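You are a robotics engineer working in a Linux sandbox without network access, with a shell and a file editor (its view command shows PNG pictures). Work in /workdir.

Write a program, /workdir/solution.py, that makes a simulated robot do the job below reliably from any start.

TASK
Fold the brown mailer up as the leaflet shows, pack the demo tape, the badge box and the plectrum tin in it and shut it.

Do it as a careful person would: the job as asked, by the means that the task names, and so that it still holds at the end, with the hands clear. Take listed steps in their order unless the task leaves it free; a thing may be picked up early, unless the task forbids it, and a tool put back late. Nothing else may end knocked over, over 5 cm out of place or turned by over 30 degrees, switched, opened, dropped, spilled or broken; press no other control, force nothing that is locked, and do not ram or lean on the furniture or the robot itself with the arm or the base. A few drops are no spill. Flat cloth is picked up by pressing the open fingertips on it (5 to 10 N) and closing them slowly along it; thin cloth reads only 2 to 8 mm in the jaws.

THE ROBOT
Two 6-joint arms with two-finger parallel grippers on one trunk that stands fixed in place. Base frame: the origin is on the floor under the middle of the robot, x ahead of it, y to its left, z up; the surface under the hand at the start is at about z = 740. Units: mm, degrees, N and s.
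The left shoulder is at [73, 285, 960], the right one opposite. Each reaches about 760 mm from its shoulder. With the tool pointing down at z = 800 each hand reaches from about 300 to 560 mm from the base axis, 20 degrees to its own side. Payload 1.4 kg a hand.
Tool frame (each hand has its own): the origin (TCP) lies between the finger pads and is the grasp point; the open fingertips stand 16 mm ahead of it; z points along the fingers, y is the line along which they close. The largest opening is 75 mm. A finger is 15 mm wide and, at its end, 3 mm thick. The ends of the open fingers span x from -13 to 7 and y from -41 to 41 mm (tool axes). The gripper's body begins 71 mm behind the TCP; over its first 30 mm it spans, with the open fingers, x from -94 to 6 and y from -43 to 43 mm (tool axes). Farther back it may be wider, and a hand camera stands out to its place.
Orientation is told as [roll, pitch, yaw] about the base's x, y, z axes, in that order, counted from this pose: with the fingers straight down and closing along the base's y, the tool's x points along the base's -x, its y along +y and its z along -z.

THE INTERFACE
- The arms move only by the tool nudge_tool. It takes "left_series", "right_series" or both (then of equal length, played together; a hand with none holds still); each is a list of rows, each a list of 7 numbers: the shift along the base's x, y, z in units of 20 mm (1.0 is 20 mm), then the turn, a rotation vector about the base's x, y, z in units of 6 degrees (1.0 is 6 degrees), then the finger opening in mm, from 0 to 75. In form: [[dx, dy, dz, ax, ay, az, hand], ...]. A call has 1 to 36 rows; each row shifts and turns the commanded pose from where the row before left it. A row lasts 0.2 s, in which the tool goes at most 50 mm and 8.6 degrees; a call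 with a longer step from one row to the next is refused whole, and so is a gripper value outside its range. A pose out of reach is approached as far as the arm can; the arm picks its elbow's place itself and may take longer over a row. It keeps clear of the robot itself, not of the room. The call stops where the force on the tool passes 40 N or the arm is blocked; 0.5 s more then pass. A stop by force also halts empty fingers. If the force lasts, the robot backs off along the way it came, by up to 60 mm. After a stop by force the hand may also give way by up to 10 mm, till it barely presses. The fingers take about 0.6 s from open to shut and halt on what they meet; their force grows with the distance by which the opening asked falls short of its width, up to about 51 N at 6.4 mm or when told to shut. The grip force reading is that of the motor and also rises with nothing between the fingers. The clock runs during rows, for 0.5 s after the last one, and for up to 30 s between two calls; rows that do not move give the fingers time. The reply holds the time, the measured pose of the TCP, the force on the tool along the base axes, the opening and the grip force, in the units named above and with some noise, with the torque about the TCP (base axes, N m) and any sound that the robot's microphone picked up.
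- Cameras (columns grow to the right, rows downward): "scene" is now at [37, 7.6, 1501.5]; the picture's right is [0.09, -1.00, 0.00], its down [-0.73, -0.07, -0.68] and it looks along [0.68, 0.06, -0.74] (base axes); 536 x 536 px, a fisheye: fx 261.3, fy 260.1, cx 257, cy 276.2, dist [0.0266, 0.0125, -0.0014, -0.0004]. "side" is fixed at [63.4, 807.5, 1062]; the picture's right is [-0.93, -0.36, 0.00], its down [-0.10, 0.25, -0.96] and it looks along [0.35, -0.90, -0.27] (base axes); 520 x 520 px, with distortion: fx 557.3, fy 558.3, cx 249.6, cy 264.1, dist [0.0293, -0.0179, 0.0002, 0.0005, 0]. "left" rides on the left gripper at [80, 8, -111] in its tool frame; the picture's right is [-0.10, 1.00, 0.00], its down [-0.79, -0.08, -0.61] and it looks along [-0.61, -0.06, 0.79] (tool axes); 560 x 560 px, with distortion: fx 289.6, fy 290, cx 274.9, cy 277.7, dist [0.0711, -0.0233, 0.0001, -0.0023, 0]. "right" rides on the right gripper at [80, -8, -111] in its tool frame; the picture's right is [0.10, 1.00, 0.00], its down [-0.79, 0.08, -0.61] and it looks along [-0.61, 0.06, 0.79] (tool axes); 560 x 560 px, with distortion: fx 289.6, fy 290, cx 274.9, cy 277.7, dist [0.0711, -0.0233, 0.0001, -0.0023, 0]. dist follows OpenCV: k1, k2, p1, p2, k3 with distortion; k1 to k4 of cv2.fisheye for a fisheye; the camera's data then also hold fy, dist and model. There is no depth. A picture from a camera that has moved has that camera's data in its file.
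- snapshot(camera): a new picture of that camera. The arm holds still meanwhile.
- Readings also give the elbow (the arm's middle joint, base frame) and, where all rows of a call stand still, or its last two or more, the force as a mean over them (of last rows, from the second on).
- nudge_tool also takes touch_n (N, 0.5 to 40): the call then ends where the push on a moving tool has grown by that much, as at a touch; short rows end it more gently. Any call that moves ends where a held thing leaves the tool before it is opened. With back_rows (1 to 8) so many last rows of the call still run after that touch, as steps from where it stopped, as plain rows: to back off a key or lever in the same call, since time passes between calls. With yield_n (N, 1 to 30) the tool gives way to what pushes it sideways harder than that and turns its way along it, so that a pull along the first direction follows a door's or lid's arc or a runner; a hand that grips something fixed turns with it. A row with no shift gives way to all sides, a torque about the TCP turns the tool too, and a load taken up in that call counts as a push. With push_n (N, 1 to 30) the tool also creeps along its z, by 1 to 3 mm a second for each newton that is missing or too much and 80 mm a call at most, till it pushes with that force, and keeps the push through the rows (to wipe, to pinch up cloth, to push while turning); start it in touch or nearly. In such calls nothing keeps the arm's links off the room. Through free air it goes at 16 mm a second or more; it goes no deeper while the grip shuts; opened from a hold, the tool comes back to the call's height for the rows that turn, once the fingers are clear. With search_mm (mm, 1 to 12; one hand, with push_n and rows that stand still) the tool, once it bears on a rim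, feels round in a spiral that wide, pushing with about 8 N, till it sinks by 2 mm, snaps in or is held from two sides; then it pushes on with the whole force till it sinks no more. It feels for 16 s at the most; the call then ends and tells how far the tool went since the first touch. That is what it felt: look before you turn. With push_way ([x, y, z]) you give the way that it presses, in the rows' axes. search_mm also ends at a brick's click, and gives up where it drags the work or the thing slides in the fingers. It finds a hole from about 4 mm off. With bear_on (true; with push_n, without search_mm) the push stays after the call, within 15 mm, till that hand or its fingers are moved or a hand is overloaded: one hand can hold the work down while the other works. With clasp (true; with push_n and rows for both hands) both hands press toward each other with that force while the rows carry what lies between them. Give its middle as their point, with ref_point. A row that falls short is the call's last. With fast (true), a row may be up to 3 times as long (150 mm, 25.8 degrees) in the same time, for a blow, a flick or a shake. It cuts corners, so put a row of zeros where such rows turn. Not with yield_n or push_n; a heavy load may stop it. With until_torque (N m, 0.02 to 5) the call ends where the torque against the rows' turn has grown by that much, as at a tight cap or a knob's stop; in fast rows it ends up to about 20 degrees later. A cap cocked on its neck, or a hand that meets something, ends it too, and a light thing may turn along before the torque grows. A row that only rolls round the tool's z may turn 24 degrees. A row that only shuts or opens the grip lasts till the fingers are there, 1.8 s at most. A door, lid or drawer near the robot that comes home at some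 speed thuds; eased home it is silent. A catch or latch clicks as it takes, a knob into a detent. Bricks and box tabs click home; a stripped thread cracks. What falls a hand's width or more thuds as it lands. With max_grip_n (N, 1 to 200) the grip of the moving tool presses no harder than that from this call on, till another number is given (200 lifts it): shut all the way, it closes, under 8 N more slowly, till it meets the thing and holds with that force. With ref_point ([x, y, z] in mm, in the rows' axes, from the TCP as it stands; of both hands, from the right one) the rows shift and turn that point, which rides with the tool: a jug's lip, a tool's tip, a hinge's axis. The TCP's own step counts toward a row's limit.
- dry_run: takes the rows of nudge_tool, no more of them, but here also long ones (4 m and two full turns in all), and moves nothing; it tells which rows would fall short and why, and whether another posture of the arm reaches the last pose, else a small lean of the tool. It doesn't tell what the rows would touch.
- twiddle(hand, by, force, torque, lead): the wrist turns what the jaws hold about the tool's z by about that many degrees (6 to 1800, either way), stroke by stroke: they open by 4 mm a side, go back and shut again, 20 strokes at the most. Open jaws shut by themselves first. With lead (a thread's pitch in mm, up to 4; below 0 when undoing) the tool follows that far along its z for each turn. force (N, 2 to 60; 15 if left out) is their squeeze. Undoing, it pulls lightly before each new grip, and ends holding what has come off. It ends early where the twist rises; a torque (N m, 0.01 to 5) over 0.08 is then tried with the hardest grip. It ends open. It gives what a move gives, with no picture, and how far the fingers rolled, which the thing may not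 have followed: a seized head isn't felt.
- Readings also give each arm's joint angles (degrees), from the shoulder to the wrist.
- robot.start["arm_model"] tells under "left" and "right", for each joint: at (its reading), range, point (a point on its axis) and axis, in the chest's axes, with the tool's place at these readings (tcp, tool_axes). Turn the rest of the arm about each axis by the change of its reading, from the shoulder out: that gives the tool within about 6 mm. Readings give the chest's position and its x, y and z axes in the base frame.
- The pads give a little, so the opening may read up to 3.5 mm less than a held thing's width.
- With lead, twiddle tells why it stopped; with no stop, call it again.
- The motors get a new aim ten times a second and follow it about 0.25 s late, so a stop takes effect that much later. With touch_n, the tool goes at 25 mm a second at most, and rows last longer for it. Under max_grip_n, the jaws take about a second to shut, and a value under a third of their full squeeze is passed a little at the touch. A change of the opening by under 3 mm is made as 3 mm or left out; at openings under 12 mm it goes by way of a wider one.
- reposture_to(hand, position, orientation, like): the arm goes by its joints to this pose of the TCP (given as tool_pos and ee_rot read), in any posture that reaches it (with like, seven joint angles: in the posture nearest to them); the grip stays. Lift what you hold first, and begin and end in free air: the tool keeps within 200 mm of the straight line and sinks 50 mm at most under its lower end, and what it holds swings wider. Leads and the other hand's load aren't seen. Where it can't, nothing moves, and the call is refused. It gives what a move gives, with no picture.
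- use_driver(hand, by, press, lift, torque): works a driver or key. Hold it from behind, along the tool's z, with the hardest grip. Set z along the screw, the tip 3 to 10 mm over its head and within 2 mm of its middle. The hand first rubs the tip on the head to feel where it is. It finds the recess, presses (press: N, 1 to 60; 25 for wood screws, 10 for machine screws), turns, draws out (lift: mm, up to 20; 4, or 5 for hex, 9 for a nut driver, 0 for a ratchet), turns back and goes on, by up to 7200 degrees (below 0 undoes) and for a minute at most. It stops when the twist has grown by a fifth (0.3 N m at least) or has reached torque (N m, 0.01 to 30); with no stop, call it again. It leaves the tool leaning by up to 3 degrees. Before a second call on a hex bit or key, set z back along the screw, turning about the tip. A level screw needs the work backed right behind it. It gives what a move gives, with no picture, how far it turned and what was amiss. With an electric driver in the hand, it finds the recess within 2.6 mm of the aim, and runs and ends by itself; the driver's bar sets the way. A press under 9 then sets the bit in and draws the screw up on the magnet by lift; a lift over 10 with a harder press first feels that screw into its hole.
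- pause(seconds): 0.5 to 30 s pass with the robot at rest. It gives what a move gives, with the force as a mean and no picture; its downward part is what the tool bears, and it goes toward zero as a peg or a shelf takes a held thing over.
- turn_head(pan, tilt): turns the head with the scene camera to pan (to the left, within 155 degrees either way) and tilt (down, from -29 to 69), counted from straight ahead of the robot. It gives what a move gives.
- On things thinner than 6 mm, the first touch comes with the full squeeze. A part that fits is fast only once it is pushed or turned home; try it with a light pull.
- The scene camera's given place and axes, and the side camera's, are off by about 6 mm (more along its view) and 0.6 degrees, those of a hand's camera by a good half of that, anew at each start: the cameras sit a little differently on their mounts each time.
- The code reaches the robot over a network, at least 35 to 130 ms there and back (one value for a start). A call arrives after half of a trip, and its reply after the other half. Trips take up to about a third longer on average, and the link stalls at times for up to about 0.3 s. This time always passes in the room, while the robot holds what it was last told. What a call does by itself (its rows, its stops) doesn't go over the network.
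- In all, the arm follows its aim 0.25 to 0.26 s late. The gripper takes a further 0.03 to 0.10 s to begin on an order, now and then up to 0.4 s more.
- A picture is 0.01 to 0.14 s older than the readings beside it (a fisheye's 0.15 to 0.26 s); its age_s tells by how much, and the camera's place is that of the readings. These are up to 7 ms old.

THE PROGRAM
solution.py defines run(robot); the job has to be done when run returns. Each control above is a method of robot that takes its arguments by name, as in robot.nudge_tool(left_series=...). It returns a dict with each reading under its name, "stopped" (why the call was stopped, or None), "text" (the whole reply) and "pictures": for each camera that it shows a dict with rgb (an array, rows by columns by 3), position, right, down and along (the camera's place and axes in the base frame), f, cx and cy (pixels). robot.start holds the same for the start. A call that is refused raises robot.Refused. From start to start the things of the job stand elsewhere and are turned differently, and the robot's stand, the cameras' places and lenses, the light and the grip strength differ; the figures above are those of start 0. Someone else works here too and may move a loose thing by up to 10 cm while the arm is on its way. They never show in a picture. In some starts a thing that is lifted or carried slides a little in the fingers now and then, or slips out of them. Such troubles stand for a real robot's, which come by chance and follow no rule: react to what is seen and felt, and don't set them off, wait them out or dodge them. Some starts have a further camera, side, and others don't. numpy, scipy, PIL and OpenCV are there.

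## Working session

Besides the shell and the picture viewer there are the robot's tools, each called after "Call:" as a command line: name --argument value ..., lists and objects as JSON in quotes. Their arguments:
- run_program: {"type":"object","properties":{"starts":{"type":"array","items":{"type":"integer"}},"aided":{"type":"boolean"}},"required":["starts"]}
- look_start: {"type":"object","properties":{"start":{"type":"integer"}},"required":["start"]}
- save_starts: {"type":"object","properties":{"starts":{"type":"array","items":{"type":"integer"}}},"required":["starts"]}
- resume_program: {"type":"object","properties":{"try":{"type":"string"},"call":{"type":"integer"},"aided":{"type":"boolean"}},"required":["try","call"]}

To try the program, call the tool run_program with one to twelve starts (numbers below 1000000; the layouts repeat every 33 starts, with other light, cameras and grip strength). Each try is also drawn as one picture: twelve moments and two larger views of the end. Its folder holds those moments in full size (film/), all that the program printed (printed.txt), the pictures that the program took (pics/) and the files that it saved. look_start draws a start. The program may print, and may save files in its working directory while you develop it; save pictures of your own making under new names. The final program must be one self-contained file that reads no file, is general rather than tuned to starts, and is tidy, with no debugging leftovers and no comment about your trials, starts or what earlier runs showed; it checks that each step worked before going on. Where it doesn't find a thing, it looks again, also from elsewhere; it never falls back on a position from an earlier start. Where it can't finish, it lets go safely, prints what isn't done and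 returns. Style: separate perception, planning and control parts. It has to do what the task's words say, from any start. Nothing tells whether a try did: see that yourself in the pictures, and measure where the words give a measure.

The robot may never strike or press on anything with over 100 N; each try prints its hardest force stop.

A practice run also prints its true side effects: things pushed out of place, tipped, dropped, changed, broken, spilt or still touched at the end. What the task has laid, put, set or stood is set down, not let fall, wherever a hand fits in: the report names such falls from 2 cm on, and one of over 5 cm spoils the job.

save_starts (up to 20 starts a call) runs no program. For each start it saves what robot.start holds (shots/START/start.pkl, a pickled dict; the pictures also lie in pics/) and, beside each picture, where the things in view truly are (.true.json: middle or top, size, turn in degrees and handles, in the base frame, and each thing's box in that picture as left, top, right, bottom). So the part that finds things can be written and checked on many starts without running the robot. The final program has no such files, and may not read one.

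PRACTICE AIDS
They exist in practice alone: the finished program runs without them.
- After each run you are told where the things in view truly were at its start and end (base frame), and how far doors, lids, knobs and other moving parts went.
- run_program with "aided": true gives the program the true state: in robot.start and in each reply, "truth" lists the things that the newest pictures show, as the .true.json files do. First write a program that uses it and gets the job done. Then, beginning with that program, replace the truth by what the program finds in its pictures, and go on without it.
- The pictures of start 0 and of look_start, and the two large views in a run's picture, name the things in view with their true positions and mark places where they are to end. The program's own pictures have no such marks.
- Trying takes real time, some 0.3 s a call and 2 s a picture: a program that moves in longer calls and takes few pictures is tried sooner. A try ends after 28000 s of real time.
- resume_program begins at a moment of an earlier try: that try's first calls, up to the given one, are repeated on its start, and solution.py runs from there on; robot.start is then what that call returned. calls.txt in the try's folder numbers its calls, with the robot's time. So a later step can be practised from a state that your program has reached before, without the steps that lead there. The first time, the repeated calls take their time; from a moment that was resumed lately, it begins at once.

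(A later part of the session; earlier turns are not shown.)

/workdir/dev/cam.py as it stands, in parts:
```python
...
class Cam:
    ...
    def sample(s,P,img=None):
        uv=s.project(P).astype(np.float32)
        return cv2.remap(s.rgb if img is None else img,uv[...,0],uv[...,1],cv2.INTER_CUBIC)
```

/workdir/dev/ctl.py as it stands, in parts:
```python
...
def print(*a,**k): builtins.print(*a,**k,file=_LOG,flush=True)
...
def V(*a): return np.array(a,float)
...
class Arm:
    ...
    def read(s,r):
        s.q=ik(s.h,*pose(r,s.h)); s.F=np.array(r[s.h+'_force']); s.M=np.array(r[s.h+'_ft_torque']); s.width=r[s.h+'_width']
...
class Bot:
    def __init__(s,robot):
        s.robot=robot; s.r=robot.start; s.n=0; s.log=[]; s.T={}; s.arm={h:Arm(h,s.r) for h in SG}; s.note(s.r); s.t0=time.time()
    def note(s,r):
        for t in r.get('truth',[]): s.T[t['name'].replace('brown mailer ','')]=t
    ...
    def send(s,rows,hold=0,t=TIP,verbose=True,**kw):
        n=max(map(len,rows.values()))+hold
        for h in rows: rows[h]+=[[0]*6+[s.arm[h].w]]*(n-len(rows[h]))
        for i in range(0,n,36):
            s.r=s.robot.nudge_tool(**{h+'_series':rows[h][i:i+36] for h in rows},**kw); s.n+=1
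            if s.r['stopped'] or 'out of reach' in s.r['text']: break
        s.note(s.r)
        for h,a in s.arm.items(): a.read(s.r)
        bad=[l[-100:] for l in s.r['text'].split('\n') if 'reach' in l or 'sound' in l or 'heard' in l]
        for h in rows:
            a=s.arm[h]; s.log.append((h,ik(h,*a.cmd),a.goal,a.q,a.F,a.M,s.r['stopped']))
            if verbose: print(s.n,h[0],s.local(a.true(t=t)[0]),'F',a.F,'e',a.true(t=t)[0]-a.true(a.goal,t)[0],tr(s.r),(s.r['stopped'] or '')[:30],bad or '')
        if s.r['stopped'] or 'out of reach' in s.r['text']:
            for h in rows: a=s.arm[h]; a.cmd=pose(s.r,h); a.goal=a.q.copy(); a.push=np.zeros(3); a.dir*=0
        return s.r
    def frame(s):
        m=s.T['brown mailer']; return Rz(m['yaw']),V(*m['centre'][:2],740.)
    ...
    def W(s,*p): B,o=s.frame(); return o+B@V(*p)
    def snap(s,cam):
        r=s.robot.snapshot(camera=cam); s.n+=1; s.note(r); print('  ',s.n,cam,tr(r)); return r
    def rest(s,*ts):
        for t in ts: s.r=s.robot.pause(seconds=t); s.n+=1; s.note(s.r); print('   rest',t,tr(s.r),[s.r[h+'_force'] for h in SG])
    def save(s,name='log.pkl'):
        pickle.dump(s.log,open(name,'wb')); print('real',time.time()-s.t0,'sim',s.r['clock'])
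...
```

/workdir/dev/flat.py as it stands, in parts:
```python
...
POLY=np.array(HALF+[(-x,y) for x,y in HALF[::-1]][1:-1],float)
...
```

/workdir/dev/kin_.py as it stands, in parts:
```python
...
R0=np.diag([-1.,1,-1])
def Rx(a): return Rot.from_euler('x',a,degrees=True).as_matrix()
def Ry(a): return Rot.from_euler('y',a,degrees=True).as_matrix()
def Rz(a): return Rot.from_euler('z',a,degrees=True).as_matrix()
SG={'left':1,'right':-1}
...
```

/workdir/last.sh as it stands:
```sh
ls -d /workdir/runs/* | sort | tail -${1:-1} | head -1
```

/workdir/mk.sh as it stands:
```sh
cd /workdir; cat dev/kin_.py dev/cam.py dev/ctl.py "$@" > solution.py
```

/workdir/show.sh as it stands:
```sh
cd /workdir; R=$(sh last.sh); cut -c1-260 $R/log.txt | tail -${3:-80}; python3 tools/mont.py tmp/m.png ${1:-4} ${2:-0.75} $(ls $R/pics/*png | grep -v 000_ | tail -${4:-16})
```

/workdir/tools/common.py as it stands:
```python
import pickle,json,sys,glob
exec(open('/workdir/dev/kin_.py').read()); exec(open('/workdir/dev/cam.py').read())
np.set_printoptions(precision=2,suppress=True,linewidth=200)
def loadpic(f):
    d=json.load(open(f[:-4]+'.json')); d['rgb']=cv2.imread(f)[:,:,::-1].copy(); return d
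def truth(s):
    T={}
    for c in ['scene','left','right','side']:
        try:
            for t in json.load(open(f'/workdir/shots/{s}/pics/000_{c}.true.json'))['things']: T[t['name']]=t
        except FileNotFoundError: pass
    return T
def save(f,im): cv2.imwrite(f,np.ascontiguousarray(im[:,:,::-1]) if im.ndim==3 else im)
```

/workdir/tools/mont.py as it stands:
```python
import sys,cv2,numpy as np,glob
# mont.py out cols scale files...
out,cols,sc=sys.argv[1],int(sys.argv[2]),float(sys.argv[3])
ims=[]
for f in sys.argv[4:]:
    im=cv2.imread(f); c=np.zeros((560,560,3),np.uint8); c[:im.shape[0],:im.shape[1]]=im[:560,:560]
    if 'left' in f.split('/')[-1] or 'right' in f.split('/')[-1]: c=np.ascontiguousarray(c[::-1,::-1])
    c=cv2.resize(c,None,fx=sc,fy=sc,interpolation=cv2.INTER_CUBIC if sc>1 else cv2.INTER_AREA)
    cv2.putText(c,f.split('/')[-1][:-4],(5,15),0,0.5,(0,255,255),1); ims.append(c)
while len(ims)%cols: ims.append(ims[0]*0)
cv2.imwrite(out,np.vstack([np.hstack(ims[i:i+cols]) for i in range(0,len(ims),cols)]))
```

```bash
cd /workdir; cat > dev/e5.py <<'EOF'
def run(robot):
    b=Bot(robot); W=b.W; B,o=b.frame(); yaw=b.T['brown mailer']['yaw']
    for a in b.arm.values(): a.dp=V(5,0,0)
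    RL=Rz(-80)@Ry(-50)@R0
    b.go('left',[(W(-72,0,60),RL,dict(w=0)),(W(-72,0,12),RL)])
    b.go('left',[(W(-72,0,1),RL,dict(step=4)),(W(-72,0,1),RL,dict(F=V(0,0,-25),n=3))],hold=2)
    tip=V(0,-37.5,16)
    def RR(t):
        return Rz(yaw+180)@Rx(t*sg)@R0
    sg=1
    if (RR(12)@tip)[0]>0: tip[1]*=-1
    if (RR(12)@[0,0,1])[0]<0: sg=-1
    X=55; R=b.arm['right']; fw=lambda: b.T['front wall']['now']
    def go(way,**k): b.go('right',way,tip,**k); print('      fw',fw())
    z0=-1.6
    def arc(a,r,f=0,t=12,**k): a=np.radians(a); d=V(0,-np.cos(a),np.sin(a)); return (W(*(V(X,-56.5,z0)+r*d)),RR(t),dict(F=-f*b.frame()[0]@d,**k))
    for f,tilt in ((3,12),(3,12),(5,12),(5,20)):
        print('TRY',f,tilt)
        go([(W(X,-140,40),RR(tilt),dict(w=75)),(W(X,-140,8),RR(tilt),dict(step=12)),(W(X,-139,-2),RR(tilt),dict(step=4))],hold=1)
        go([arc(-.5,80,0,tilt),arc(-.5,73,0,tilt),arc(-.5,73,f,tilt,n=2)],step=5,hold=1)
        go([arc(15,73,f,tilt,n=1)])
        if fw()>6: break
    b.snap('right')
    for a in (25,35,45,60):
        go([arc(a,73,f,tilt,n=1)])
    b.snap('right')
    go([arc(60,95)]); b.rest(.5,3)
    b.snap('right')
    b.save()
EOF
sh mk.sh dev/e5.py
```

```text
(no output)
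```

Call:
run_program --starts '[31]' --aided true

```text
start 31: the program ran to its end; ended at 28 s after 18 calls; force stops 0; side effects: mo box is still touched; picture: runs/018_start31/film.png
truly, at the start (base frame, mm): brown mailer middle [425.0, -23.0, 741.0], turned -86.0 degrees; demo tape middle [535.0, 317.0, 775.0], turned -55.0 degrees; brown mailer inside top [429.0, -23.0, 743.0], turned -86.0 degrees; badge box middle [358.0, -341.0, 749.0], turned 90.0 degrees; plectrum tin middle [563.0, -209.0, 748.0], turned 96.0 degrees; brown mailer left front ear middle [326.0, 82.0, 741.0], turned to -0.0 degrees (shut 90.0, open 0.0); brown mailer left outer wall middle [416.0, 104.0, 741.0], turned to -0.0 degrees (shut 90.0, open 0.0); brown mailer left wall top middle [413.0, 144.0, 741.0], turned to 0.0 degrees (shut 90.0, open 0.0); brown mailer front wall middle [333.0, -30.0, 741.0], turned to -0.0 degrees (shut 90.0, open 0.0); brown mailer left inner wall middle [410.0, 183.0, 741.0], turned to 0.0 degrees (shut 90.0, open 0.0); brown mailer right front ear middle [342.0, -142.0, 741.0], turned to -0.0 degrees (shut 90.0, open 0.0); brown mailer right inner wall middle [441.0, -229.0, 741.0], turned to 0.0 degrees (shut 90.0, open 0.0); brown mailer right wall top middle [438.0, -190.0, 741.0], turned to 0.0 degrees (shut 90.0, open 0.0); brown mailer right outer wall middle [435.0, -150.0, 741.0], turned to -0.0 degrees (shut 90.0, open 0.0); brown mailer left back ear middle [508.0, 96.0, 741.0], turned to 0.0 degrees (shut 90.0, open 0.0); brown mailer back wall middle [518.0, -16.0, 741.0], turned to -0.0 degrees (shut 90.0, open 0.0)
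truly, at the end (base frame, mm): brown mailer middle [426.0, -23.0, 741.0], turned -86.0 degrees; demo tape middle [535.0, 317.0, 775.0], turned -55.0 degrees; brown mailer inside top [430.0, -23.0, 743.0], turned -86.0 degrees; badge box middle [358.0, -341.0, 749.0], turned 90.0 degrees; plectrum tin middle [563.0, -209.0, 748.0], turned 96.0 degrees; brown mailer left outer wall middle [416.0, 104.0, 741.0], turned to 0.0 degrees (shut 90.0, open 0.0); brown mailer left wall top middle [413.0, 144.0, 742.0], turned to -0.0 degrees (shut 90.0, open 0.0); brown mailer left back ear middle [508.0, 96.0, 742.0], turned to 0.0 degrees (shut 90.0, open 0.0); brown mailer left front ear middle [326.0, 82.0, 742.0], turned to 0.0 degrees (shut 90.0, open 0.0); brown mailer right front ear middle [343.0, -143.0, 742.0], turned to 0.0 degrees (shut 90.0, open 0.0); brown mailer front wall middle [333.0, -30.0, 742.0], turned to 0.0 degrees (shut 90.0, open 0.0); brown mailer back wall middle [519.0, -16.0, 741.0], turned to 0.0 degrees (shut 90.0, open 0.0); brown mailer left inner wall middle [410.0, 183.0, 742.0], turned to -0.0 degrees (shut 90.0, open 0.0); brown mailer right outer wall middle [435.0, -150.0, 741.0], turned to -0.0 degrees (shut 90.0, open 0.0); brown mailer right wall top middle [438.0, -190.0, 742.0], turned to -0.0 degrees (shut 90.0, open 0.0); brown mailer left lid wing middle [601.0, 97.0, 742.0], turned to 0.0 degrees (shut 90.0, open 0.0)
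truly, parts that move: brown mailer left front ear turns from 90 (shut) to 0 (open) degrees: -0 at the start, -0 to -0 on the way, 0 at the end; brown mailer left outer wall turns from 90 (shut) to 0 (open) degrees: -0 at the start, -0 to -0 on the way, 0 at the end; brown mailer left wall top turns from 90 (shut) to 0 (open) degrees: 0 at the start, 0 to 0 on the way, -0 at the end; brown mailer front wall turns from 90 (shut) to 0 (open) degrees: -0 at the start, -0 to 9.2 on the way, 0 at the end; brown mailer left inner wall turns from 90 (shut) to 0 (open) degrees: 0 at the start, 0 to 0 on the way, -0 at the end; brown mailer right front ear turns from 90 (shut) to 0 (open) degrees: -0 at the start, -0 to 0.1 on the way, 0 at the end; brown mailer right inner wall turns from 90 (shut) to 0 (open) degrees: 0 at the start, 0 to 0 on the way, -0 at the end; brown mailer right wall top turns from 90 (shut) to 0 (open) degrees: 0 at the start, 0 to 0 on the way, -0 at the end
```

```bash
cd /workdir; sh show.sh 3 0.7 70 3
```

```text
1 l [-73.6  -0.3  12.1] F [ 0.4 -0.7 -0.6] e [-0.4  1.5  0.1] ([425,-23,741],-86,0)  
2 l [-75.7  -2.7  -4.5] F [ 0.2  0.  24.6] e [-2.9  3.5 -5.5] ([425,-23,741],-86,0)  
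TRY 3 12
3 r [  56.9 -138.7   -1.5] F [-0.9 -2.   3.2] e [ 0.5 -1.8  0.5] ([425,-23,741],-86,0)  
      fw 0.0
4 r [  56.2 -128.7   -1. ] F [-4.3 -2.1  0.8] e [ 0.9 -1.1  1.3] ([425,-23,741],-86,0)  
      fw 0.0
5 r [  49.5 -116.    18. ] F [0.4 1.4 0.2] e [10.7  6.2  0.7] fw=1 ([425,-23,741],-86,0)  
      fw 1.0
TRY 3 12
6 r [  56.3 -139.3   -1.5] F [ 0.  -0.1  3.1] e [-0.2 -1.3  0.5] fw=1 ([425,-23,741],-86,0)  
      fw 1.0
7 r [  56.2 -129.2   -1.2] F [-4.  -1.7 -0.1] e [ 1.4 -1.2  1.1] fw=1 ([426,-23,741],-86,0)  
      fw 1.0
8 r [  56.2 -127.8   10.4] F [-1.8  0.7 -3.4] e [-0.6 -1.2 -6.9] fw=9 ([426,-23,741],-86,0)  
      fw 9.2
   9 right fw=9 ([426,-23,741],-86,0)
10 r [  47.2 -109.3   30.6] F [ 0.2  0.5 -1. ] e [12.8  8.7  1.3] ([426,-23,741],-86,0)  
      fw 0.0
11 r [  50.4 -105.3   38.2] F [-1.6 -1.2 -1. ] e [10.7  5.4 -2.1] ([426,-23,741],-86,0)  
      fw 0.0
12 r [ 52.5 -99.4  47.1] F [ 0.2  0.4 -1.4] e [ 8.6  3.2 -2.9] ([426,-23,741],-86,0)  
      fw 0.0
13 r [ 53.4 -87.2  58.8] F [-1.5 -2.5 -0.1] e [ 5.7  2.  -2.8] ([426,-23,741],-86,0)  
      fw 0.0
   14 right ([426,-23,741],-86,0)
15 r [  54.8 -103.6   79.2] F [ 1.3 -0.1 -0.1] e [ 0.4  0.2 -1.4] ([426,-23,741],-86,0)  
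      fw 0.0
   rest 0.5 ([426,-23,741],-86,0) [[-0.6, 0.0, 23.4], [1.5, -0.2, -0.3]]
   rest 3 ([426,-23,741],-86,0) [[-0.1, 0.2, 23.5], [0.8, 0.1, -0.7]]
   18 right ([426,-23,741],-86,0)
real 40.905380725860596 sim 27.5
```

```bash
cd /workdir; python3 - <<'EOF'
s=open('dev/ctl.py').read()
s=s.replace("""s.note(s.r); s.t0=time.time()""","""s.note(s.r); s.t0=time.time(); s.states={}
        if s.r['clock']>0:
            import glob
            for f in sorted(glob.glob('/workdir/runs/*/state.pkl'))[::-1]:
                st=pickle.load(open(f,'rb')); key=(s.r['clock'],tuple(s.r['left_tool_pos']),tuple(s.r['right_tool_pos']))
                k=[k for k in st if abs(k[0]-key[0])<.3 and np.allclose(k[1:],key[1:],atol=.6)]
                if k:
                    d=pickle.loads(st[k[0]]); s.n=d['n']; s.T=d['T']
                    for h in SG: s.arm[h].__dict__.update(d[h])
                    print('resumed',f,s.n); break
    def keep(s):
        s.states[(s.r['clock'],tuple(s.r['left_tool_pos']),tuple(s.r['right_tool_pos']))]=pickle.dumps(dict(n=s.n,T=s.T,**{h:s.arm[h].__dict__ for h in SG}))
        pickle.dump(s.states,open('state.pkl','wb'))""")
s=s.replace("""a.dir*=0
        return s.r""","""a.dir*=0
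        s.keep()
        return s.r""")
open('dev/ctl.py','w').write(s)
s=open('dev/e5.py').read()
s=s[:s.index("    for f,tilt in")].replace("-25),n=3","-18),n=3")+"""    for k in range(4):
        f,tilt=3,12
        go([(W(X,-140,14 if k else 40),RR(tilt),dict(w=75)),(W(X,-140,6),RR(tilt),dict(step=12)),(W(X,-139,-2),RR(tilt),dict(step=4))],hold=1)
        go([arc(-.5,80,0,tilt),arc(-.5,73,0,tilt),arc(-.5,73,f,tilt,n=2)],step=5,hold=1)
        go([arc(7,73,f,tilt,n=1)])
        if fw()>2.5: break
    for a,t in ((7,25),(7,38),(10,50),(15,50),(20,50),(30,50),(40,50)):
        go([arc(a,73,4.5,t)])
    if fw()>15:
      go([arc(45,58,0,50)]); b.snap('right')
      last=45
      for top in (45,60,90,120,150):
        for a in range(last+15,top+1,15): go([arc(a,58,0,50-max(0,a-60)*.6)],hold=1)
        for a in range(top-15,0,-15):
            a0=fw(); go([arc(a,58,0,50-max(0,a-60)*.6)],hold=1); last=a
            if a0-fw()<4: break
        b.rest(3)
    b.snap('right')
    b.save()
"""
open('dev/e5.py','w').write(s)
EOF
sh mk.sh dev/e5.py
```

```text
(no output)
```

Call:
run_program --starts '[31]' --aided true

```text
start 31: the program ran to its end; ended at 23 s after 16 calls; force stops 0; side effects: mo box is still touched; picture: runs/019_start31/film.png
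truly, at the start (base frame, mm): brown mailer middle [425.0, -23.0, 741.0], turned -86.0 degrees; demo tape middle [535.0, 317.0, 775.0], turned -55.0 degrees; brown mailer inside top [429.0, -23.0, 743.0], turned -86.0 degrees; badge box middle [358.0, -341.0, 749.0], turned 90.0 degrees; plectrum tin middle [563.0, -209.0, 748.0], turned 96.0 degrees; brown mailer left front ear middle [326.0, 82.0, 741.0], turned to -0.0 degrees (shut 90.0, open 0.0); brown mailer left outer wall middle [416.0, 104.0, 741.0], turned to -0.0 degrees (shut 90.0, open 0.0); brown mailer left wall top middle [413.0, 144.0, 741.0], turned to 0.0 degrees (shut 90.0, open 0.0); brown mailer front wall middle [333.0, -30.0, 741.0], turned to -0.0 degrees (shut 90.0, open 0.0); brown mailer left inner wall middle [410.0, 183.0, 741.0], turned to 0.0 degrees (shut 90.0, open 0.0); brown mailer right front ear middle [342.0, -142.0, 741.0], turned to -0.0 degrees (shut 90.0, open 0.0); brown mailer right inner wall middle [441.0, -229.0, 741.0], turned to 0.0 degrees (shut 90.0, open 0.0); brown mailer right wall top middle [438.0, -190.0, 741.0], turned to 0.0 degrees (shut 90.0, open 0.0); brown mailer right outer wall middle [435.0, -150.0, 741.0], turned to -0.0 degrees (shut 90.0, open 0.0); brown mailer left back ear middle [508.0, 96.0, 741.0], turned to 0.0 degrees (shut 90.0, open 0.0); brown mailer back wall middle [518.0, -16.0, 741.0], turned to -0.0 degrees (shut 90.0, open 0.0)
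truly, at the end (base frame, mm): brown mailer middle [433.0, -25.0, 741.0], turned -82.0 degrees; demo tape middle [535.0, 317.0, 775.0], turned -55.0 degrees; brown mailer inside top [437.0, -25.0, 743.0], turned -82.0 degrees; badge box middle [358.0, -341.0, 749.0], turned 90.0 degrees; plectrum tin middle [563.0, -209.0, 748.0], turned 96.0 degrees; brown mailer left outer wall middle [415.0, 101.0, 742.0], turned to 0.4 degrees (shut 90.0, open 0.0); brown mailer left wall top middle [409.0, 141.0, 742.0], turned to 0.1 degrees (shut 90.0, open 0.0); brown mailer front wall middle [341.0, -38.0, 743.0], turned to 2.0 degrees (shut 90.0, open 0.0); brown mailer left front ear middle [326.0, 73.0, 743.0], turned to 1.0 degrees (shut 90.0, open 0.0); brown mailer left back ear middle [507.0, 99.0, 742.0], turned to 1.2 degrees (shut 90.0, open 0.0); brown mailer right front ear middle [358.0, -150.0, 743.0], turned to -0.1 degrees (shut 90.0, open 0.0); brown mailer left inner wall middle [403.0, 179.0, 742.0], turned to 0.1 degrees (shut 90.0, open 0.0); brown mailer back wall middle [525.0, -12.0, 742.0], turned to 0.2 degrees (shut 90.0, open 0.0); brown mailer right outer wall middle [451.0, -151.0, 742.0], turned to 0.1 degrees (shut 90.0, open 0.0); brown mailer right wall top middle [456.0, -191.0, 742.0], turned to -0.1 degrees (shut 90.0, open 0.0); brown mailer left lid wing middle [600.0, 106.0, 742.0], turned to 1.3 degrees (shut 90.0, open 0.0)
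truly, parts that move: brown mailer left front ear turns from 90 (shut) to 0 (open) degrees: -0 at the start, -0 to 1 on the way, 1 at the end; brown mailer left outer wall turns from 90 (shut) to 0 (open) degrees: -0 at the start, -0 to 1.9 on the way, 0.4 at the end; brown mailer left wall top turns from 90 (shut) to 0 (open) degrees: 0 at the start, 0 to 0.1 on the way, 0.1 at the end; brown mailer front wall turns from 90 (shut) to 0 (open) degrees: -0 at the start, -0 to 15.8 on the way, 2 at the end; brown mailer left inner wall turns from 90 (shut) to 0 (open) degrees: 0 at the start, 0 to 0.1 on the way, 0.1 at the end; brown mailer right front ear turns from 90 (shut) to 0 (open) degrees: -0 at the start, -0.1 to -0 on the way, -0.1 at the end; brown mailer right inner wall turns from 90 (shut) to 0 (open) degrees: 0 at the start, 0 to 0 on the way, -0 at the end; brown mailer right wall top turns from 90 (shut) to 0 (open) degrees: 0 at the start, -0.1 to 0 on the way, -0.1 at the end
```

```bash
cd /workdir; grep -v '^      fw' $(sh last.sh)/log.txt | cut -c1-200;  sh show.sh 3 0.7 0 3
```

```text
1 l [-73.6  -0.3  12.1] F [ 0.4 -0.7 -0.6] e [-0.4  1.5  0.1] ([425,-23,741],-86,0)  
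2 l [-73.6  -0.3   0.2] F [ 0.2  0.1 18.5] e [-0.4  1.6 -0.8] ([425,-23,741],-86,0)  
3 r [  56.6 -139.2   -1.4] F [0.3 0.7 3.2] e [-0.1 -1.6  0.6] ([425,-23,741],-86,0)  
4 r [  55.9 -129.2   -0.8] F [-4.  -1.2  1.3] e [ 1.4 -0.9  1.4] ([426,-23,741],-86,0)  
5 r [  55.8 -128.8    3.4] F [-1.8 -0.1 -2.2] e [ 0.2 -0.7 -3.9] fw=2 ([426,-23,741],-86,0)  
6 r [  58.4 -140.    -1.6] F [-0.2 -0.1  3.8] e [-0.8 -3.4  0.4] fw=1 ([426,-23,741],-86,0)  
7 r [  57.5 -128.6   -0.9] F [-3.  -1.8  0.1] e [ 1.1 -2.4  1.4] fw=1 ([426,-23,741],-86,0)  
8 r [  57.3 -128.1    3.1] F [-1.5 -0.9 -2.5] e [ 1.  -2.2 -4.2] fw=4 ([426,-23,741],-86,0)  
9 r [  56.  -129.1    5.8] F [-1.7 -1.2 -0.7] e [ 2.1 -3.2 -1.5] fw=5 ([427,-23,741],-85,0)  
10 r [  57.  -130.2    5.9] F [-2.4  0.2 -2.5] e [-0.  -2.  -1.4] fw=4 ([428,-23,741],-85,0)  
11 r [  56.1 -131.2    8.5] F [-2.  -1.4 -0.1] e [-1.5 -3.5 -2.6] fw=7 ([428,-23,741],-84,0)  
12 r [  56.9 -129.7   12.3] F [-1.   0.4 -3.6] e [-2.4 -2.2 -5. ] fw=9 ([428,-23,741],-84,0)  
13 r [  57.1 -129.3   17.4] F [-1.7  0.5 -3.8] e [-3.  -2.5 -5.9] fw=13 ([429,-23,742],-84,0)  
14 r [  55.5 -128.4   24.7] F [-0.8 -1.8 -3.7] e [ -6.4  -4.5 -10.2] low=2 fw=16 lbe=2 llw=2 ([430,-24,744],-83,2)  
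15 r [  52.1 -119.8   39.5] F [-0.5 -0.1 -1.7] e [-3.5 -1.  -5.8] fw=2 lfe=1 lbe=1 llw=1 ([433,-25,741],-82,0)  
   16 right fw=2 lfe=1 lbe=1 llw=1 ([433,-25,741],-82,0)
real 36.7638213634491 sim 23.4
```

```bash
cd /workdir; python3 - <<'EOF'
s=open('dev/e5.py').read()
s=s.replace("W(-72,0,","W(-45,-5,").replace("-18),n=3","-20),n=3").replace("X=55","X=60")
s=s.replace("def arc(a,r,f=0,t=12,**k): a=np.radians(a); d=V(0,-np.cos(a),np.sin(a)); return (W(*(V(X,-56.5,z0)+r*d)),RR(t),dict(F=-f*b.frame()[0]@d,**k))",
"def arc(a,r,f=0,t=12,fp=0,**k): a=np.radians(a); d=V(0,-np.cos(a),np.sin(a)); return (W(*(V(X,-56.5,z0)+r*d)),RR(t),dict(F=b.frame()[0]@(-f*d+fp*V(0,np.sin(a),np.cos(a))),**k))")
s=s.replace("""((7,25),(7,38),(10,50),(15,50),(20,50),(30,50),(40,50)):
        go([arc(a,73,4.5,t)])""","""((5,32),(5,52),(10,52),(15,52),(20,52),(30,52),(40,52)):
        go([arc(a,72,6,t,min(a/3,3.5))])""")
s=s.replace("arc(45,58,0,50)","arc(45,58,0,50,3)").replace("for a in range(last+15,top+1,15): go([arc(a,58,0,50-max(0,a-60)*.6)],hold=1)","for a in range(last+15,top+1,15): go([arc(a,58,0,50-max(0,a-60)*.6,3)],hold=1)")
open('dev/e5.py','w').write(s)
EOF
sh mk.sh dev/e5.py
```

```text
(no output)
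```

Call:
run_program --starts '[31]' --aided true

```text
start 31: the program ran to its end; ended at 20 s after 13 calls; force stops 0; side effects: mo box is still touched; picture: runs/020_start31/film.png
truly, at the start (base frame, mm): brown mailer middle [425.0, -23.0, 741.0], turned -86.0 degrees; demo tape middle [535.0, 317.0, 775.0], turned -55.0 degrees; brown mailer inside top [429.0, -23.0, 743.0], turned -86.0 degrees; badge box middle [358.0, -341.0, 749.0], turned 90.0 degrees; plectrum tin middle [563.0, -209.0, 748.0], turned 96.0 degrees; brown mailer left front ear middle [326.0, 82.0, 741.0], turned to -0.0 degrees (shut 90.0, open 0.0); brown mailer left outer wall middle [416.0, 104.0, 741.0], turned to -0.0 degrees (shut 90.0, open 0.0); brown mailer left wall top middle [413.0, 144.0, 741.0], turned to 0.0 degrees (shut 90.0, open 0.0); brown mailer front wall middle [333.0, -30.0, 741.0], turned to -0.0 degrees (shut 90.0, open 0.0); brown mailer left inner wall middle [410.0, 183.0, 741.0], turned to 0.0 degrees (shut 90.0, open 0.0); brown mailer right front ear middle [342.0, -142.0, 741.0], turned to -0.0 degrees (shut 90.0, open 0.0); brown mailer right inner wall middle [441.0, -229.0, 741.0], turned to 0.0 degrees (shut 90.0, open 0.0); brown mailer right wall top middle [438.0, -190.0, 741.0], turned to 0.0 degrees (shut 90.0, open 0.0); brown mailer right outer wall middle [435.0, -150.0, 741.0], turned to -0.0 degrees (shut 90.0, open 0.0); brown mailer left back ear middle [508.0, 96.0, 741.0], turned to 0.0 degrees (shut 90.0, open 0.0); brown mailer back wall middle [518.0, -16.0, 741.0], turned to -0.0 degrees (shut 90.0, open 0.0)
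truly, at the end (base frame, mm): brown mailer middle [426.0, -23.0, 741.0], turned -86.0 degrees; demo tape middle [535.0, 317.0, 775.0], turned -55.0 degrees; brown mailer inside top [430.0, -23.0, 743.0], turned -86.0 degrees; badge box middle [358.0, -341.0, 749.0], turned 90.0 degrees; plectrum tin middle [563.0, -209.0, 748.0], turned 96.0 degrees; brown mailer left outer wall middle [416.0, 104.0, 742.0], turned to 0.0 degrees (shut 90.0, open 0.0); brown mailer front wall middle [333.0, -30.0, 742.0], turned to 0.8 degrees (shut 90.0, open 0.0); brown mailer left front ear middle [326.0, 82.0, 742.0], turned to 0.0 degrees (shut 90.0, open 0.0); brown mailer back wall middle [519.0, -16.0, 741.0], turned to 0.0 degrees (shut 90.0, open 0.0); brown mailer right front ear middle [343.0, -142.0, 742.0], turned to 0.0 degrees (shut 90.0, open 0.0); brown mailer left back ear middle [509.0, 96.0, 742.0], turned to 0.0 degrees (shut 90.0, open 0.0); brown mailer left wall top middle [413.0, 144.0, 742.0], turned to -0.0 degrees (shut 90.0, open 0.0); brown mailer right outer wall middle [435.0, -150.0, 742.0], turned to 0.0 degrees (shut 90.0, open 0.0); brown mailer left inner wall middle [410.0, 183.0, 742.0], turned to -0.0 degrees (shut 90.0, open 0.0); brown mailer right wall top middle [438.0, -190.0, 742.0], turned to -0.0 degrees (shut 90.0, open 0.0); brown mailer right back ear middle [525.0, -129.0, 742.0], turned to -0.0 degrees (shut 90.0, open 0.0)
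truly, parts that move: brown mailer left front ear turns from 90 (shut) to 0 (open) degrees: -0 at the start, -0 to -0 on the way, 0 at the end; brown mailer left outer wall turns from 90 (shut) to 0 (open) degrees: -0 at the start, -0 to -0 on the way, 0 at the end; brown mailer left wall top turns from 90 (shut) to 0 (open) degrees: 0 at the start, 0 to 0 on the way, -0 at the end; brown mailer front wall turns from 90 (shut) to 0 (open) degrees: -0 at the start, -0 to 3.2 on the way, 0.8 at the end; brown mailer left inner wall turns from 90 (shut) to 0 (open) degrees: 0 at the start, 0 to 0 on the way, -0 at the end; brown mailer right front ear turns from 90 (shut) to 0 (open) degrees: -0 at the start, -0 to -0 on the way, 0 at the end; brown mailer right inner wall turns from 90 (shut) to 0 (open) degrees: 0 at the start, 0 to 0 on the way, -0 at the end; brown mailer right wall top turns from 90 (shut) to 0 (open) degrees: 0 at the start, 0 to 0 on the way, -0 at the end
```

```bash
cd /workdir; grep -v '^      fw' $(sh last.sh)/log.txt | cut -c1-200;  sh show.sh 3 0.7 0 3
```

```text
1 l [-46.7  -4.7  11.9] F [ 0.4 -0.7 -0.6] e [ 0.2  1.7 -0.1] ([425,-23,741],-86,0)  
2 l [-47.   -4.7  -1. ] F [-0.1  0.2 20.2] e [ 0.2  2.  -2. ] ([425,-23,741],-86,0)  
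3 r [  62.3 -139.    -1.5] F [-0.6  0.4  3.3] e [ 0.2 -2.2  0.5] ([425,-23,741],-86,0)  
4 r [  61.1 -129.5   -1.1] F [-4.1 -0.2  1.9] e [ 1.1 -1.1  1.1] ([426,-23,741],-86,0)  
5 r [  60.9 -128.7    4. ] F [-2.3 -0.1 -2. ] e [ 0.4 -0.9 -3.3] fw=3 ([426,-23,741],-86,0)  
6 r [ 49.5 -96.5  21.3] F [ 0.5  1.6 -0.8] e [30.9 12.7 16.7] fw=1 ([426,-23,741],-86,0)  
7 r [  54.5 -109.9   19.4] F [ 0.8 -0.1  1.1] e [17.9  6.8 14.7] fw=1 ([426,-23,741],-86,0)  
8 r [  54.8 -107.4   27.9] F [ 0.4  0.6 -1.9] e [19.6  6.6 17. ] fw=1 ([426,-23,741],-86,0)  
9 r [  53.4 -105.2   35.9] F [ 1.2  0.6 -1.3] e [20.4  8.1 18.9] fw=1 ([426,-23,741],-86,0)  
10 r [  52.2 -103.2   41.5] F [ 0.2 -1.  -1.3] e [20.3  9.3 18.5] fw=1 ([426,-23,741],-86,0)  
11 r [  52.6 -100.1   50.7] F [-0.6  0.1 -1.6] e [18.2  8.7 16.3] fw=1 ([426,-23,741],-86,0)  
12 r [ 54.4 -96.4  57.6] F [-0.4  0.5 -0.7] e [14.8  6.6 12.9] fw=1 ([426,-23,741],-86,0)  
   13 right fw=1 ([426,-23,741],-86,0)
real 28.585447549819946 sim 19.7
```

```bash
cd /workdir; python3 - <<'EOF'
s=open('dev/e5.py').read()
i=s.index("    for k in range(4)"); j=s.index("    if fw()>15")
s=s[:i]+"""    go([(W(X,-140,40),RR(12),dict(w=75))])
    for k in range(5):
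        f,tilt=3,10
        under=fw()>.7
        go([(W(X,-142,8),RR(tilt),dict(step=12)),(W(X,-139,-2),RR(tilt),dict(step=4))],hold=1)
        go([arc(-.5,80,0,tilt),arc(-.5,73,0,tilt),arc(-.5,73,f,tilt,n=2)],step=5,hold=1)
        go([arc(7,73,f,tilt,n=1)])
        if not under:
            go([arc(7,73,1,tilt,n=2),arc(7,76,0,tilt,n=3)]); continue
        for a,t in ((5,32),(5,52),(10,52),(15,52),(20,52),(30,52),(40,52)):
            go([arc(a,72,5,t,min(a/3,3))])
            if fw()<2.5: break
        if fw()>15: break
"""+s[j:]
open('dev/e5.py','w').write(s)
EOF
sh mk.sh dev/e5.py
```

```text
(no output)
```

Call:
run_program --starts '[31]' --aided true

```text
start 31: the program ran to its end; ended at 87 s after 65 calls; force stops 0; side effects: mo box is still touched; mo box front is still touched; mo box left front ear is still touched; picture: runs/021_start31/film.png
truly, at the start (base frame, mm): brown mailer middle [425.0, -23.0, 741.0], turned -86.0 degrees; demo tape middle [535.0, 317.0, 775.0], turned -55.0 degrees; brown mailer inside top [429.0, -23.0, 743.0], turned -86.0 degrees; badge box middle [358.0, -341.0, 749.0], turned 90.0 degrees; plectrum tin middle [563.0, -209.0, 748.0], turned 96.0 degrees; brown mailer left front ear middle [326.0, 82.0, 741.0], turned to -0.0 degrees (shut 90.0, open 0.0); brown mailer left outer wall middle [416.0, 104.0, 741.0], turned to -0.0 degrees (shut 90.0, open 0.0); brown mailer left wall top middle [413.0, 144.0, 741.0], turned to 0.0 degrees (shut 90.0, open 0.0); brown mailer front wall middle [333.0, -30.0, 741.0], turned to -0.0 degrees (shut 90.0, open 0.0); brown mailer left inner wall middle [410.0, 183.0, 741.0], turned to 0.0 degrees (shut 90.0, open 0.0); brown mailer right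 front ear middle [342.0, -142.0, 741.0], turned to -0.0 degrees (shut 90.0, open 0.0); brown mailer right inner wall middle [441.0, -229.0, 741.0], turned to 0.0 degrees (shut 90.0, open 0.0); brown mailer right wall top middle [438.0, -190.0, 741.0], turned to 0.0 degrees (shut 90.0, open 0.0); brown mailer right outer wall middle [435.0, -150.0, 741.0], turned to -0.0 degrees (shut 90.0, open 0.0); brown mailer left back ear middle [508.0, 96.0, 741.0], turned to 0.0 degrees (shut 90.0, open 0.0); brown mailer back wall middle [518.0, -16.0, 741.0], turned to -0.0 degrees (shut 90.0, open 0.0)
truly, at the end (base frame, mm): brown mailer middle [438.0, -23.0, 741.0], turned -79.0 degrees; demo tape middle [535.0, 317.0, 775.0], turned -55.0 degrees; brown mailer inside top [442.0, -22.0, 743.0], turned -79.0 degrees; badge box middle [358.0, -341.0, 749.0], turned 90.0 degrees; plectrum tin middle [563.0, -209.0, 748.0], turned 96.0 degrees; brown mailer right front ear middle [414.0, -142.0, 775.0], turned to -0.0 degrees (shut 90.0, open 0.0); brown mailer left outer wall middle [414.0, 102.0, 742.0], turned to 0.0 degrees (shut 90.0, open 0.0); brown mailer front wall middle [393.0, -32.0, 776.0], turned to 106.3 degrees (shut 90.0, open 0.0); brown mailer left front ear middle [370.0, 79.0, 776.0], turned to -3.7 degrees (shut 90.0, open 0.0); brown mailer right outer wall middle [462.0, -148.0, 742.0], turned to 0.1 degrees (shut 90.0, open 0.0); brown mailer left back ear middle [507.0, 105.0, 742.0], turned to 0.0 degrees (shut 90.0, open 0.0); brown mailer back wall middle [530.0, -5.0, 741.0], turned to 0.0 degrees (shut 90.0, open 0.0); brown mailer left wall top middle [407.0, 141.0, 742.0], turned to -0.0 degrees (shut 90.0, open 0.0); brown mailer right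 wall top middle [470.0, -187.0, 742.0], turned to -0.0 degrees (shut 90.0, open 0.0); brown mailer right back ear middle [549.0, -116.0, 742.0], turned to 0.0 degrees (shut 90.0, open 0.0); brown mailer left inner wall middle [399.0, 180.0, 742.0], turned to -0.0 degrees (shut 90.0, open 0.0)
truly, parts that move: brown mailer left front ear turns from 90 (shut) to 0 (open) degrees: -0 at the start, -9.1 to -0 on the way, -3.7 at the end; brown mailer left outer wall turns from 90 (shut) to 0 (open) degrees: -0 at the start, -0 to 0.1 on the way, 0 at the end; brown mailer left wall top turns from 90 (shut) to 0 (open) degrees: 0 at the start, 0 to 0 on the way, -0 at the end; brown mailer front wall turns from 90 (shut) to 0 (open) degrees: -0 at the start, -0 to 107.2 on the way, 106.3 at the end; brown mailer left inner wall turns from 90 (shut) to 0 (open) degrees: 0 at the start, 0 to 0 on the way, -0 at the end; brown mailer right front ear turns from 90 (shut) to 0 (open) degrees: -0 at the start, -0 to -0 on the way, -0 at the end; brown mailer right inner wall turns from 90 (shut) to 0 (open) degrees: 0 at the start, 0 to 0 on the way, -0 at the end; brown mailer right wall top turns from 90 (shut) to 0 (open) degrees: 0 at the start, 0 to 0 on the way, -0 at the end
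```

```bash
cd /workdir; grep -v '^      fw' $(sh last.sh)/log.txt | cut -c1-200;  sh show.sh 3 0.7 0 3
```

```text
1 l [-46.4  -4.   11.8] F [ 0.4 -0.8 -0.5] e [ 0.9  1.4 -0.3] ([425,-23,741],-86,0)  
2 l [-46.8  -5.7  -0.6] F [-0.3  0.4 20.5] e [-0.8  1.8 -1.6] ([425,-23,741],-86,0)  
3 r [  61.7 -140.3   39.4] F [-0.2  0.   0.8] e [-0.1 -1.7 -0.6] ([425,-23,741],-86,0)  
4 r [  62.9 -143.2   -1.8] F [-2.3 -0.4  3.8] e [-4.  -3.1  0.2] ([425,-23,741],-86,0)  
5 r [  60.4 -129.4   -0.9] F [-3.2 -2.   1. ] e [ 1.1 -0.3  1.4] ([426,-23,741],-86,0)  
6 r [  58.4 -122.8    6.8] F [-0.8  0.7 -1. ] e [ 6.   2.  -0.5] fw=1 ([426,-23,741],-86,0)  
7 r [  58.4 -130.2    8.1] F [ 2.1  1.9 -1.4] e [1.7 1.7 0.5] fw=1 ([426,-23,741],-86,0)  
8 r [  61.8 -140.2   -1.7] F [-1.7 -1.   2.9] e [-1.  -1.9  0.3] fw=1 ([426,-23,741],-86,0)  
9 r [  61.3 -129.3   -1.7] F [-2.7 -1.7  1.3] e [ 0.3 -1.3  0.6] fw=1 ([426,-23,741],-86,0)  
10 r [  61.2 -128.7    3.1] F [-1.8 -0.9 -2. ] e [ 0.3 -1.1 -4.2] fw=4 ([426,-23,741],-86,0)  
11 r [  60.8 -129.1    5.8] F [-4.1 -0.2 -0.3] e [ 1.5 -3.   1.2] fw=5 ([427,-23,741],-85,0)  
12 r [  62.2 -128.2    5.2] F [-3.5 -0.5  1.1] e [ 1.3 -2.1  0.5] fw=6 ([428,-23,741],-85,0)  
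13 r [  62.  -123.9   13.1] F [-3.4 -0.4 -4.1] e [ 3.7 -1.6  2.2] fw=13 ([428,-23,741],-85,0)  
14 r [  61.7 -122.2   19. ] F [-2.7 -0.2 -4.3] e [ 4.  -1.3  1.9] fw=18 ([428,-23,741],-85,0)  
15 r [  61.7 -119.9   24.9] F [-2.1 -0.7 -4.9] e [ 4.4 -1.3  1.9] fw=23 ([428,-23,741],-85,0)  
16 r [  61.8 -115.8   33.5] F [-1.1 -0.4 -4.8] e [ 3.2 -1.5 -0.9] fw=30 ([428,-23,741],-85,0)  
17 r [  61.8 -110.3   41.6] F [-0.1 -1.3 -4.5] e [ 1.5 -1.7 -3.1] fw=38 ([428,-23,741],-85,0)  
18 r [  60.2 -106.2   37.9] F [-1.9 -3.  -3.1] e [-3.1 -4.4 -1.5] fw=39 ([431,-23,741],-83,0)  
   19 right fw=39 ([431,-23,741],-83,0)
20 r [  60.7 -113.3   23.4] F [-1.2  0.1 -0.3] e [-6.4 -1.4 -4. ] fw=28 ([431,-23,741],-83,0)  
21 r [  61.  -117.2    9.9] F [ 0.7 -0.1 -0.3] e [-4.5 -1.5 -3.5] fw=17 ([431,-23,741],-83,0)  
   rest 3 fw=17 ([431,-23,741],-83,0) [[0.0, -0.9, 19.8], [-0.9, 0.8, 1.1]]
23 r [  62.  -108.    27.4] F [-1.6 -0.5 -2.6] e [-1.  -2.1 -0. ] fw=31 ([431,-23,741],-83,0)  
24 r [  62.2 -100.3   37. ] F [-3.  -1.3 -2.9] e [-2.5 -2.5 -2.4] fw=41 ([431,-23,741],-83,0)  
25 r [ 62.7 -95.5  42. ] F [-2.7 -0.2 -4. ] e [-6.3 -5.4 -6.7] fw=48 ([433,-23,741],-82,0)  
26 r [  60.8 -104.8   32.3] F [-0.9  0.1 -0.4] e [-7.1 -1.8 -7.1] fw=38 ([433,-23,741],-82,0)  
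27 r [  61.6 -111.3   21.2] F [ 0.8 -0.1  0.6] e [-4.3 -2.2 -6.2] fw=28 ([433,-23,741],-82,0)  
28 r [  62.6 -113.5   11.2] F [0.3 0.  0.7] e [-0.6 -2.6 -2.2] fw=21 ([433,-23,741],-82,0)  
   rest 3 fw=21 ([433,-23,741],-82,0) [[-0.5, 0.0, 19.8], [0.3, -0.7, 0.5]]
30 r [  62.7 -103.1   29.4] F [-0.6 -2.2 -3.1] e [ 4.  -2.1  2. ] fw=35 ([433,-23,741],-82,0)  
31 r [ 63.  -97.6  37.3] F [-1.9 -0.3 -2.7] e [ 0.4 -3.  -2.1] fw=43 ([433,-23,741],-82,0)  
32 r [ 64.1 -92.7  41.3] F [-2.5  0.1 -4.2] e [-5.6 -5.  -7.3] fw=49 ([434,-23,741],-82,0)  
33 r [ 63.6 -85.9  44.7] F [-3.3 -2.5 -3.7] e [-8.1 -8.1 -9.7] fw=59 ([437,-23,741],-80,0)  
34 r [ 63.7 -66.3  50.7] F [-5.2 -2.  -0.7] e [-8.  -5.4 -5.7] fw=81 ([438,-23,741],-80,0)  
35 r [ 62.2 -82.7  46.5] F [ 0.1  0.7 -1.3] e [-10.7  -4.1  -7.9] fw=63 ([438,-23,741],-80,0)  
36 r [ 62.3 -91.9  41.6] F [-0.4 -0.5 -0.6] e [-5.9 -3.3 -7. ] fw=54 ([438,-23,741],-80,0)  
37 r [  62.  -101.1   35. ] F [0.3 0.9 1. ] e [-3.2 -2.6 -4.4] fw=42 ([438,-23,741],-80,0)  
38 r [  61.6 -108.4   26.5] F [0.9 1.1 2. ] e [-1.3 -1.9 -0.9] fw=38 ([438,-23,741],-80,0)  
39 r [  61.9 -114.8   12.2] F [0.4 0.  0.7] e [-1.9 -2.2 -1.2] fw=38 ([438,-23,741],-80,0)  
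   rest 3 fw=38 ([438,-23,741],-80,0) [[0.0, -0.1, 20.5], [0.8, 0.2, 0.5]]
41 r [ 53.7 -98.9  34.6] F [-0.8 -0.3 -1.6] e [6.6 7.6 7.2] fw=42 ([438,-23,741],-80,0)  
42 r [ 55.5 -92.2  44.3] F [-0.6 -0.7 -2. ] e [4.5 5.4 4.9] fw=54 ([438,-23,741],-80,0)  
43 r [ 55.8 -82.4  50.2] F [-2.7 -0.7 -2. ] e [2.4 4.8 1.6] fw=65 ([438,-23,741],-80,0)  
44 r [ 54.9 -73.5  52.5] F [-3.1  0.4 -1.8] e [-1.7  3.6 -1.9] fw=76 ([438,-23,741],-79,0)  
45 r [ 55.4 -58.9  53.9] F [-4.7  0.  -0.1] e [-3.2  4.1 -2.5] fw=90 ([438,-23,741],-79,0)  
46 r [ 55.5 -50.8  52.8] F [-5.6 -0.1  1.3] e [-10.    2.6  -1.6] fw=98 lfe=-2 ([438,-23,741],-79,0)  
47 r [ 55.9 -48.5  50.1] F [-6.7 -0.2  3.7] e [-21.4   0.    1.5] fw=100 lfe=-4 ([438,-23,741],-79,0)  
48 r [ 57.7 -55.7  48.2] F [-1.   0.7 -0.1] e [-14.4  -0.4  -6.2] fw=93 lfe=-1 ([438,-23,741],-79,0)  
49 r [ 59.  -67.8  48.7] F [ 0.2  2.1 -1.4] e [-11.3  -1.2  -7.7] fw=80 lfe=-1 ([438,-23,741],-79,0)  
50 r [ 59.6 -78.4  48.5] F [ 0.2  0.2 -1.5] e [-6.9 -0.9 -5.9] fw=70 lfe=-1 ([438,-23,741],-79,0)  
51 r [ 60.4 -88.8  44.7] F [-0.5  0.5  0.2] e [-3.1 -1.  -3.9] fw=60 lfe=-1 ([438,-23,741],-79,0)  
52 r [  61.9 -100.5   36.5] F [0.2 0.  1.7] e [-2.5 -2.4 -2.9] fw=52 lfe=-1 ([438,-23,741],-79,0)  
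53 r [  61.3 -108.6   25.9] F [-0.1 -0.1  0.2] e [-1.6 -1.6 -1.5] fw=52 lfe=-1 ([438,-23,741],-79,0)  
   rest 3 fw=52 lfe=-1 ([438,-23,741],-79,0) [[-0.2, 0.4, 18.9], [-0.1, 0.0, 0.7]]
55 r [ 55.  -87.9  47.9] F [-0.2  0.1 -2. ] e [8.5 6.8 8.5] fw=61 lfe=-1 ([438,-23,741],-79,0)  
56 r [ 55.7 -79.3  54.2] F [-0.7  0.  -2.7] e [5.3 5.4 5.6] fw=71 lfe=-1 ([438,-23,741],-79,0)  
57 r [ 56.3 -67.3  56.8] F [-2.3 -1.1  0. ] e [3.5 4.4 2.4] fw=83 lfe=-1 ([438,-23,741],-79,0)  
58 r [ 56.5 -53.3  56.6] F [-3.8 -1.1  0.3] e [2.5 4.  0.2] fw=96 lfe=-1 ([438,-23,741],-79,0)  
59 r [ 56.9 -48.6  55.3] F [-5.9 -1.5  2.4] e [-7.5  1.8  0.9] fw=100 lfe=-4 ([438,-23,741],-79,0)  
60 r [ 57.8 -46.6  50.2] F [-5.5 -1.2  2.4] e [-19.1  -1.4   1.6] fw=102 lfe=-5 ([438,-23,741],-79,0)  
61 r [ 58.8 -46.5  44.8] F [-7.6 -1.5  4. ] e [-30.6  -4.7   5.4] fw=102 lfe=-5 ([438,-23,741],-79,0)  
62 r [ 59.  -42.4  41.1] F [-7.3 -0.6  6.3] e [-35.7  -5.9  13.7] fw=107 lfe=-9 ([438,-23,741],-79,0)  
63 r [ 59.5 -44.2  40.2] F [-2.   0.6  1.6] e [-28.3  -5.    0.8] fw=106 lfe=-4 ([438,-23,741],-79,0)  
   rest 3 fw=106 lfe=-4 ([438,-23,741],-79,0) [[0.6, -0.1, 19.0], [-1.6, 0.4, 1.7]]
   65 right fw=106 lfe=-4 ([438,-23,741],-79,0)
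real 168.77832794189453 sim 86.5
```

```bash
cd /workdir; cat > tools/ortho.py <<'EOF'
exec(open('/workdir/tools/common.py').read()); exec(open('/workdir/dev/flat.py').read())
ims=[]; S=5.0
xs=np.arange(1000,50,-S); ys=np.arange(750,-750,-S)
X,Y=np.meshgrid(xs,ys,indexing='ij')
px=lambda p:(int((750-p[1])/S),int((1000-p[0])/S))
for s in range(int(sys.argv[1]),int(sys.argv[2])):
    c=Cam(loadpic(f'/workdir/shots/{s}/pics/000_scene.png')); im=c.sample(np.stack([X,Y,X*0+740],-1)).copy(); T=truth(s)
    m=T['brown mailer']; P=POLY@Rz(m['yaw'])[:2,:2].T+m['centre'][:2]
    cv2.polylines(im,[np.array([px(p) for p in P])],True,(255,255,0),1)
    for n,col in (('demo tape',(0,255,0)),('badge box',(0,0,255)),('plectrum tin',(255,0,0))):
        if n in T:
            t=T[n]; P=np.array([[1,1],[1,-1],[-1,-1],[-1,1]])*t['size'][:2]/2@Rz(t['yaw'])[:2,:2].T+t['centre'][:2]
            cv2.polylines(im,[np.array([px(p) for p in P])],True,col,1)
    for x in range(200,1000,200):
        for y in range(-600,601,300): cv2.circle(im,px((x,y)),1,(255,0,255),-1)
    cv2.putText(im,str(s),(3,14),0,.5,(255,0,0),2); ims.append(im)
while len(ims)%5: ims.append(ims[0]*0)
save('/workdir/tmp/m.png',np.vstack([np.hstack(ims[i:i+5]) for i in range(0,len(ims),5)]))
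EOF
python3 tools/ortho.py 0 33
```

```text
(no output)
```

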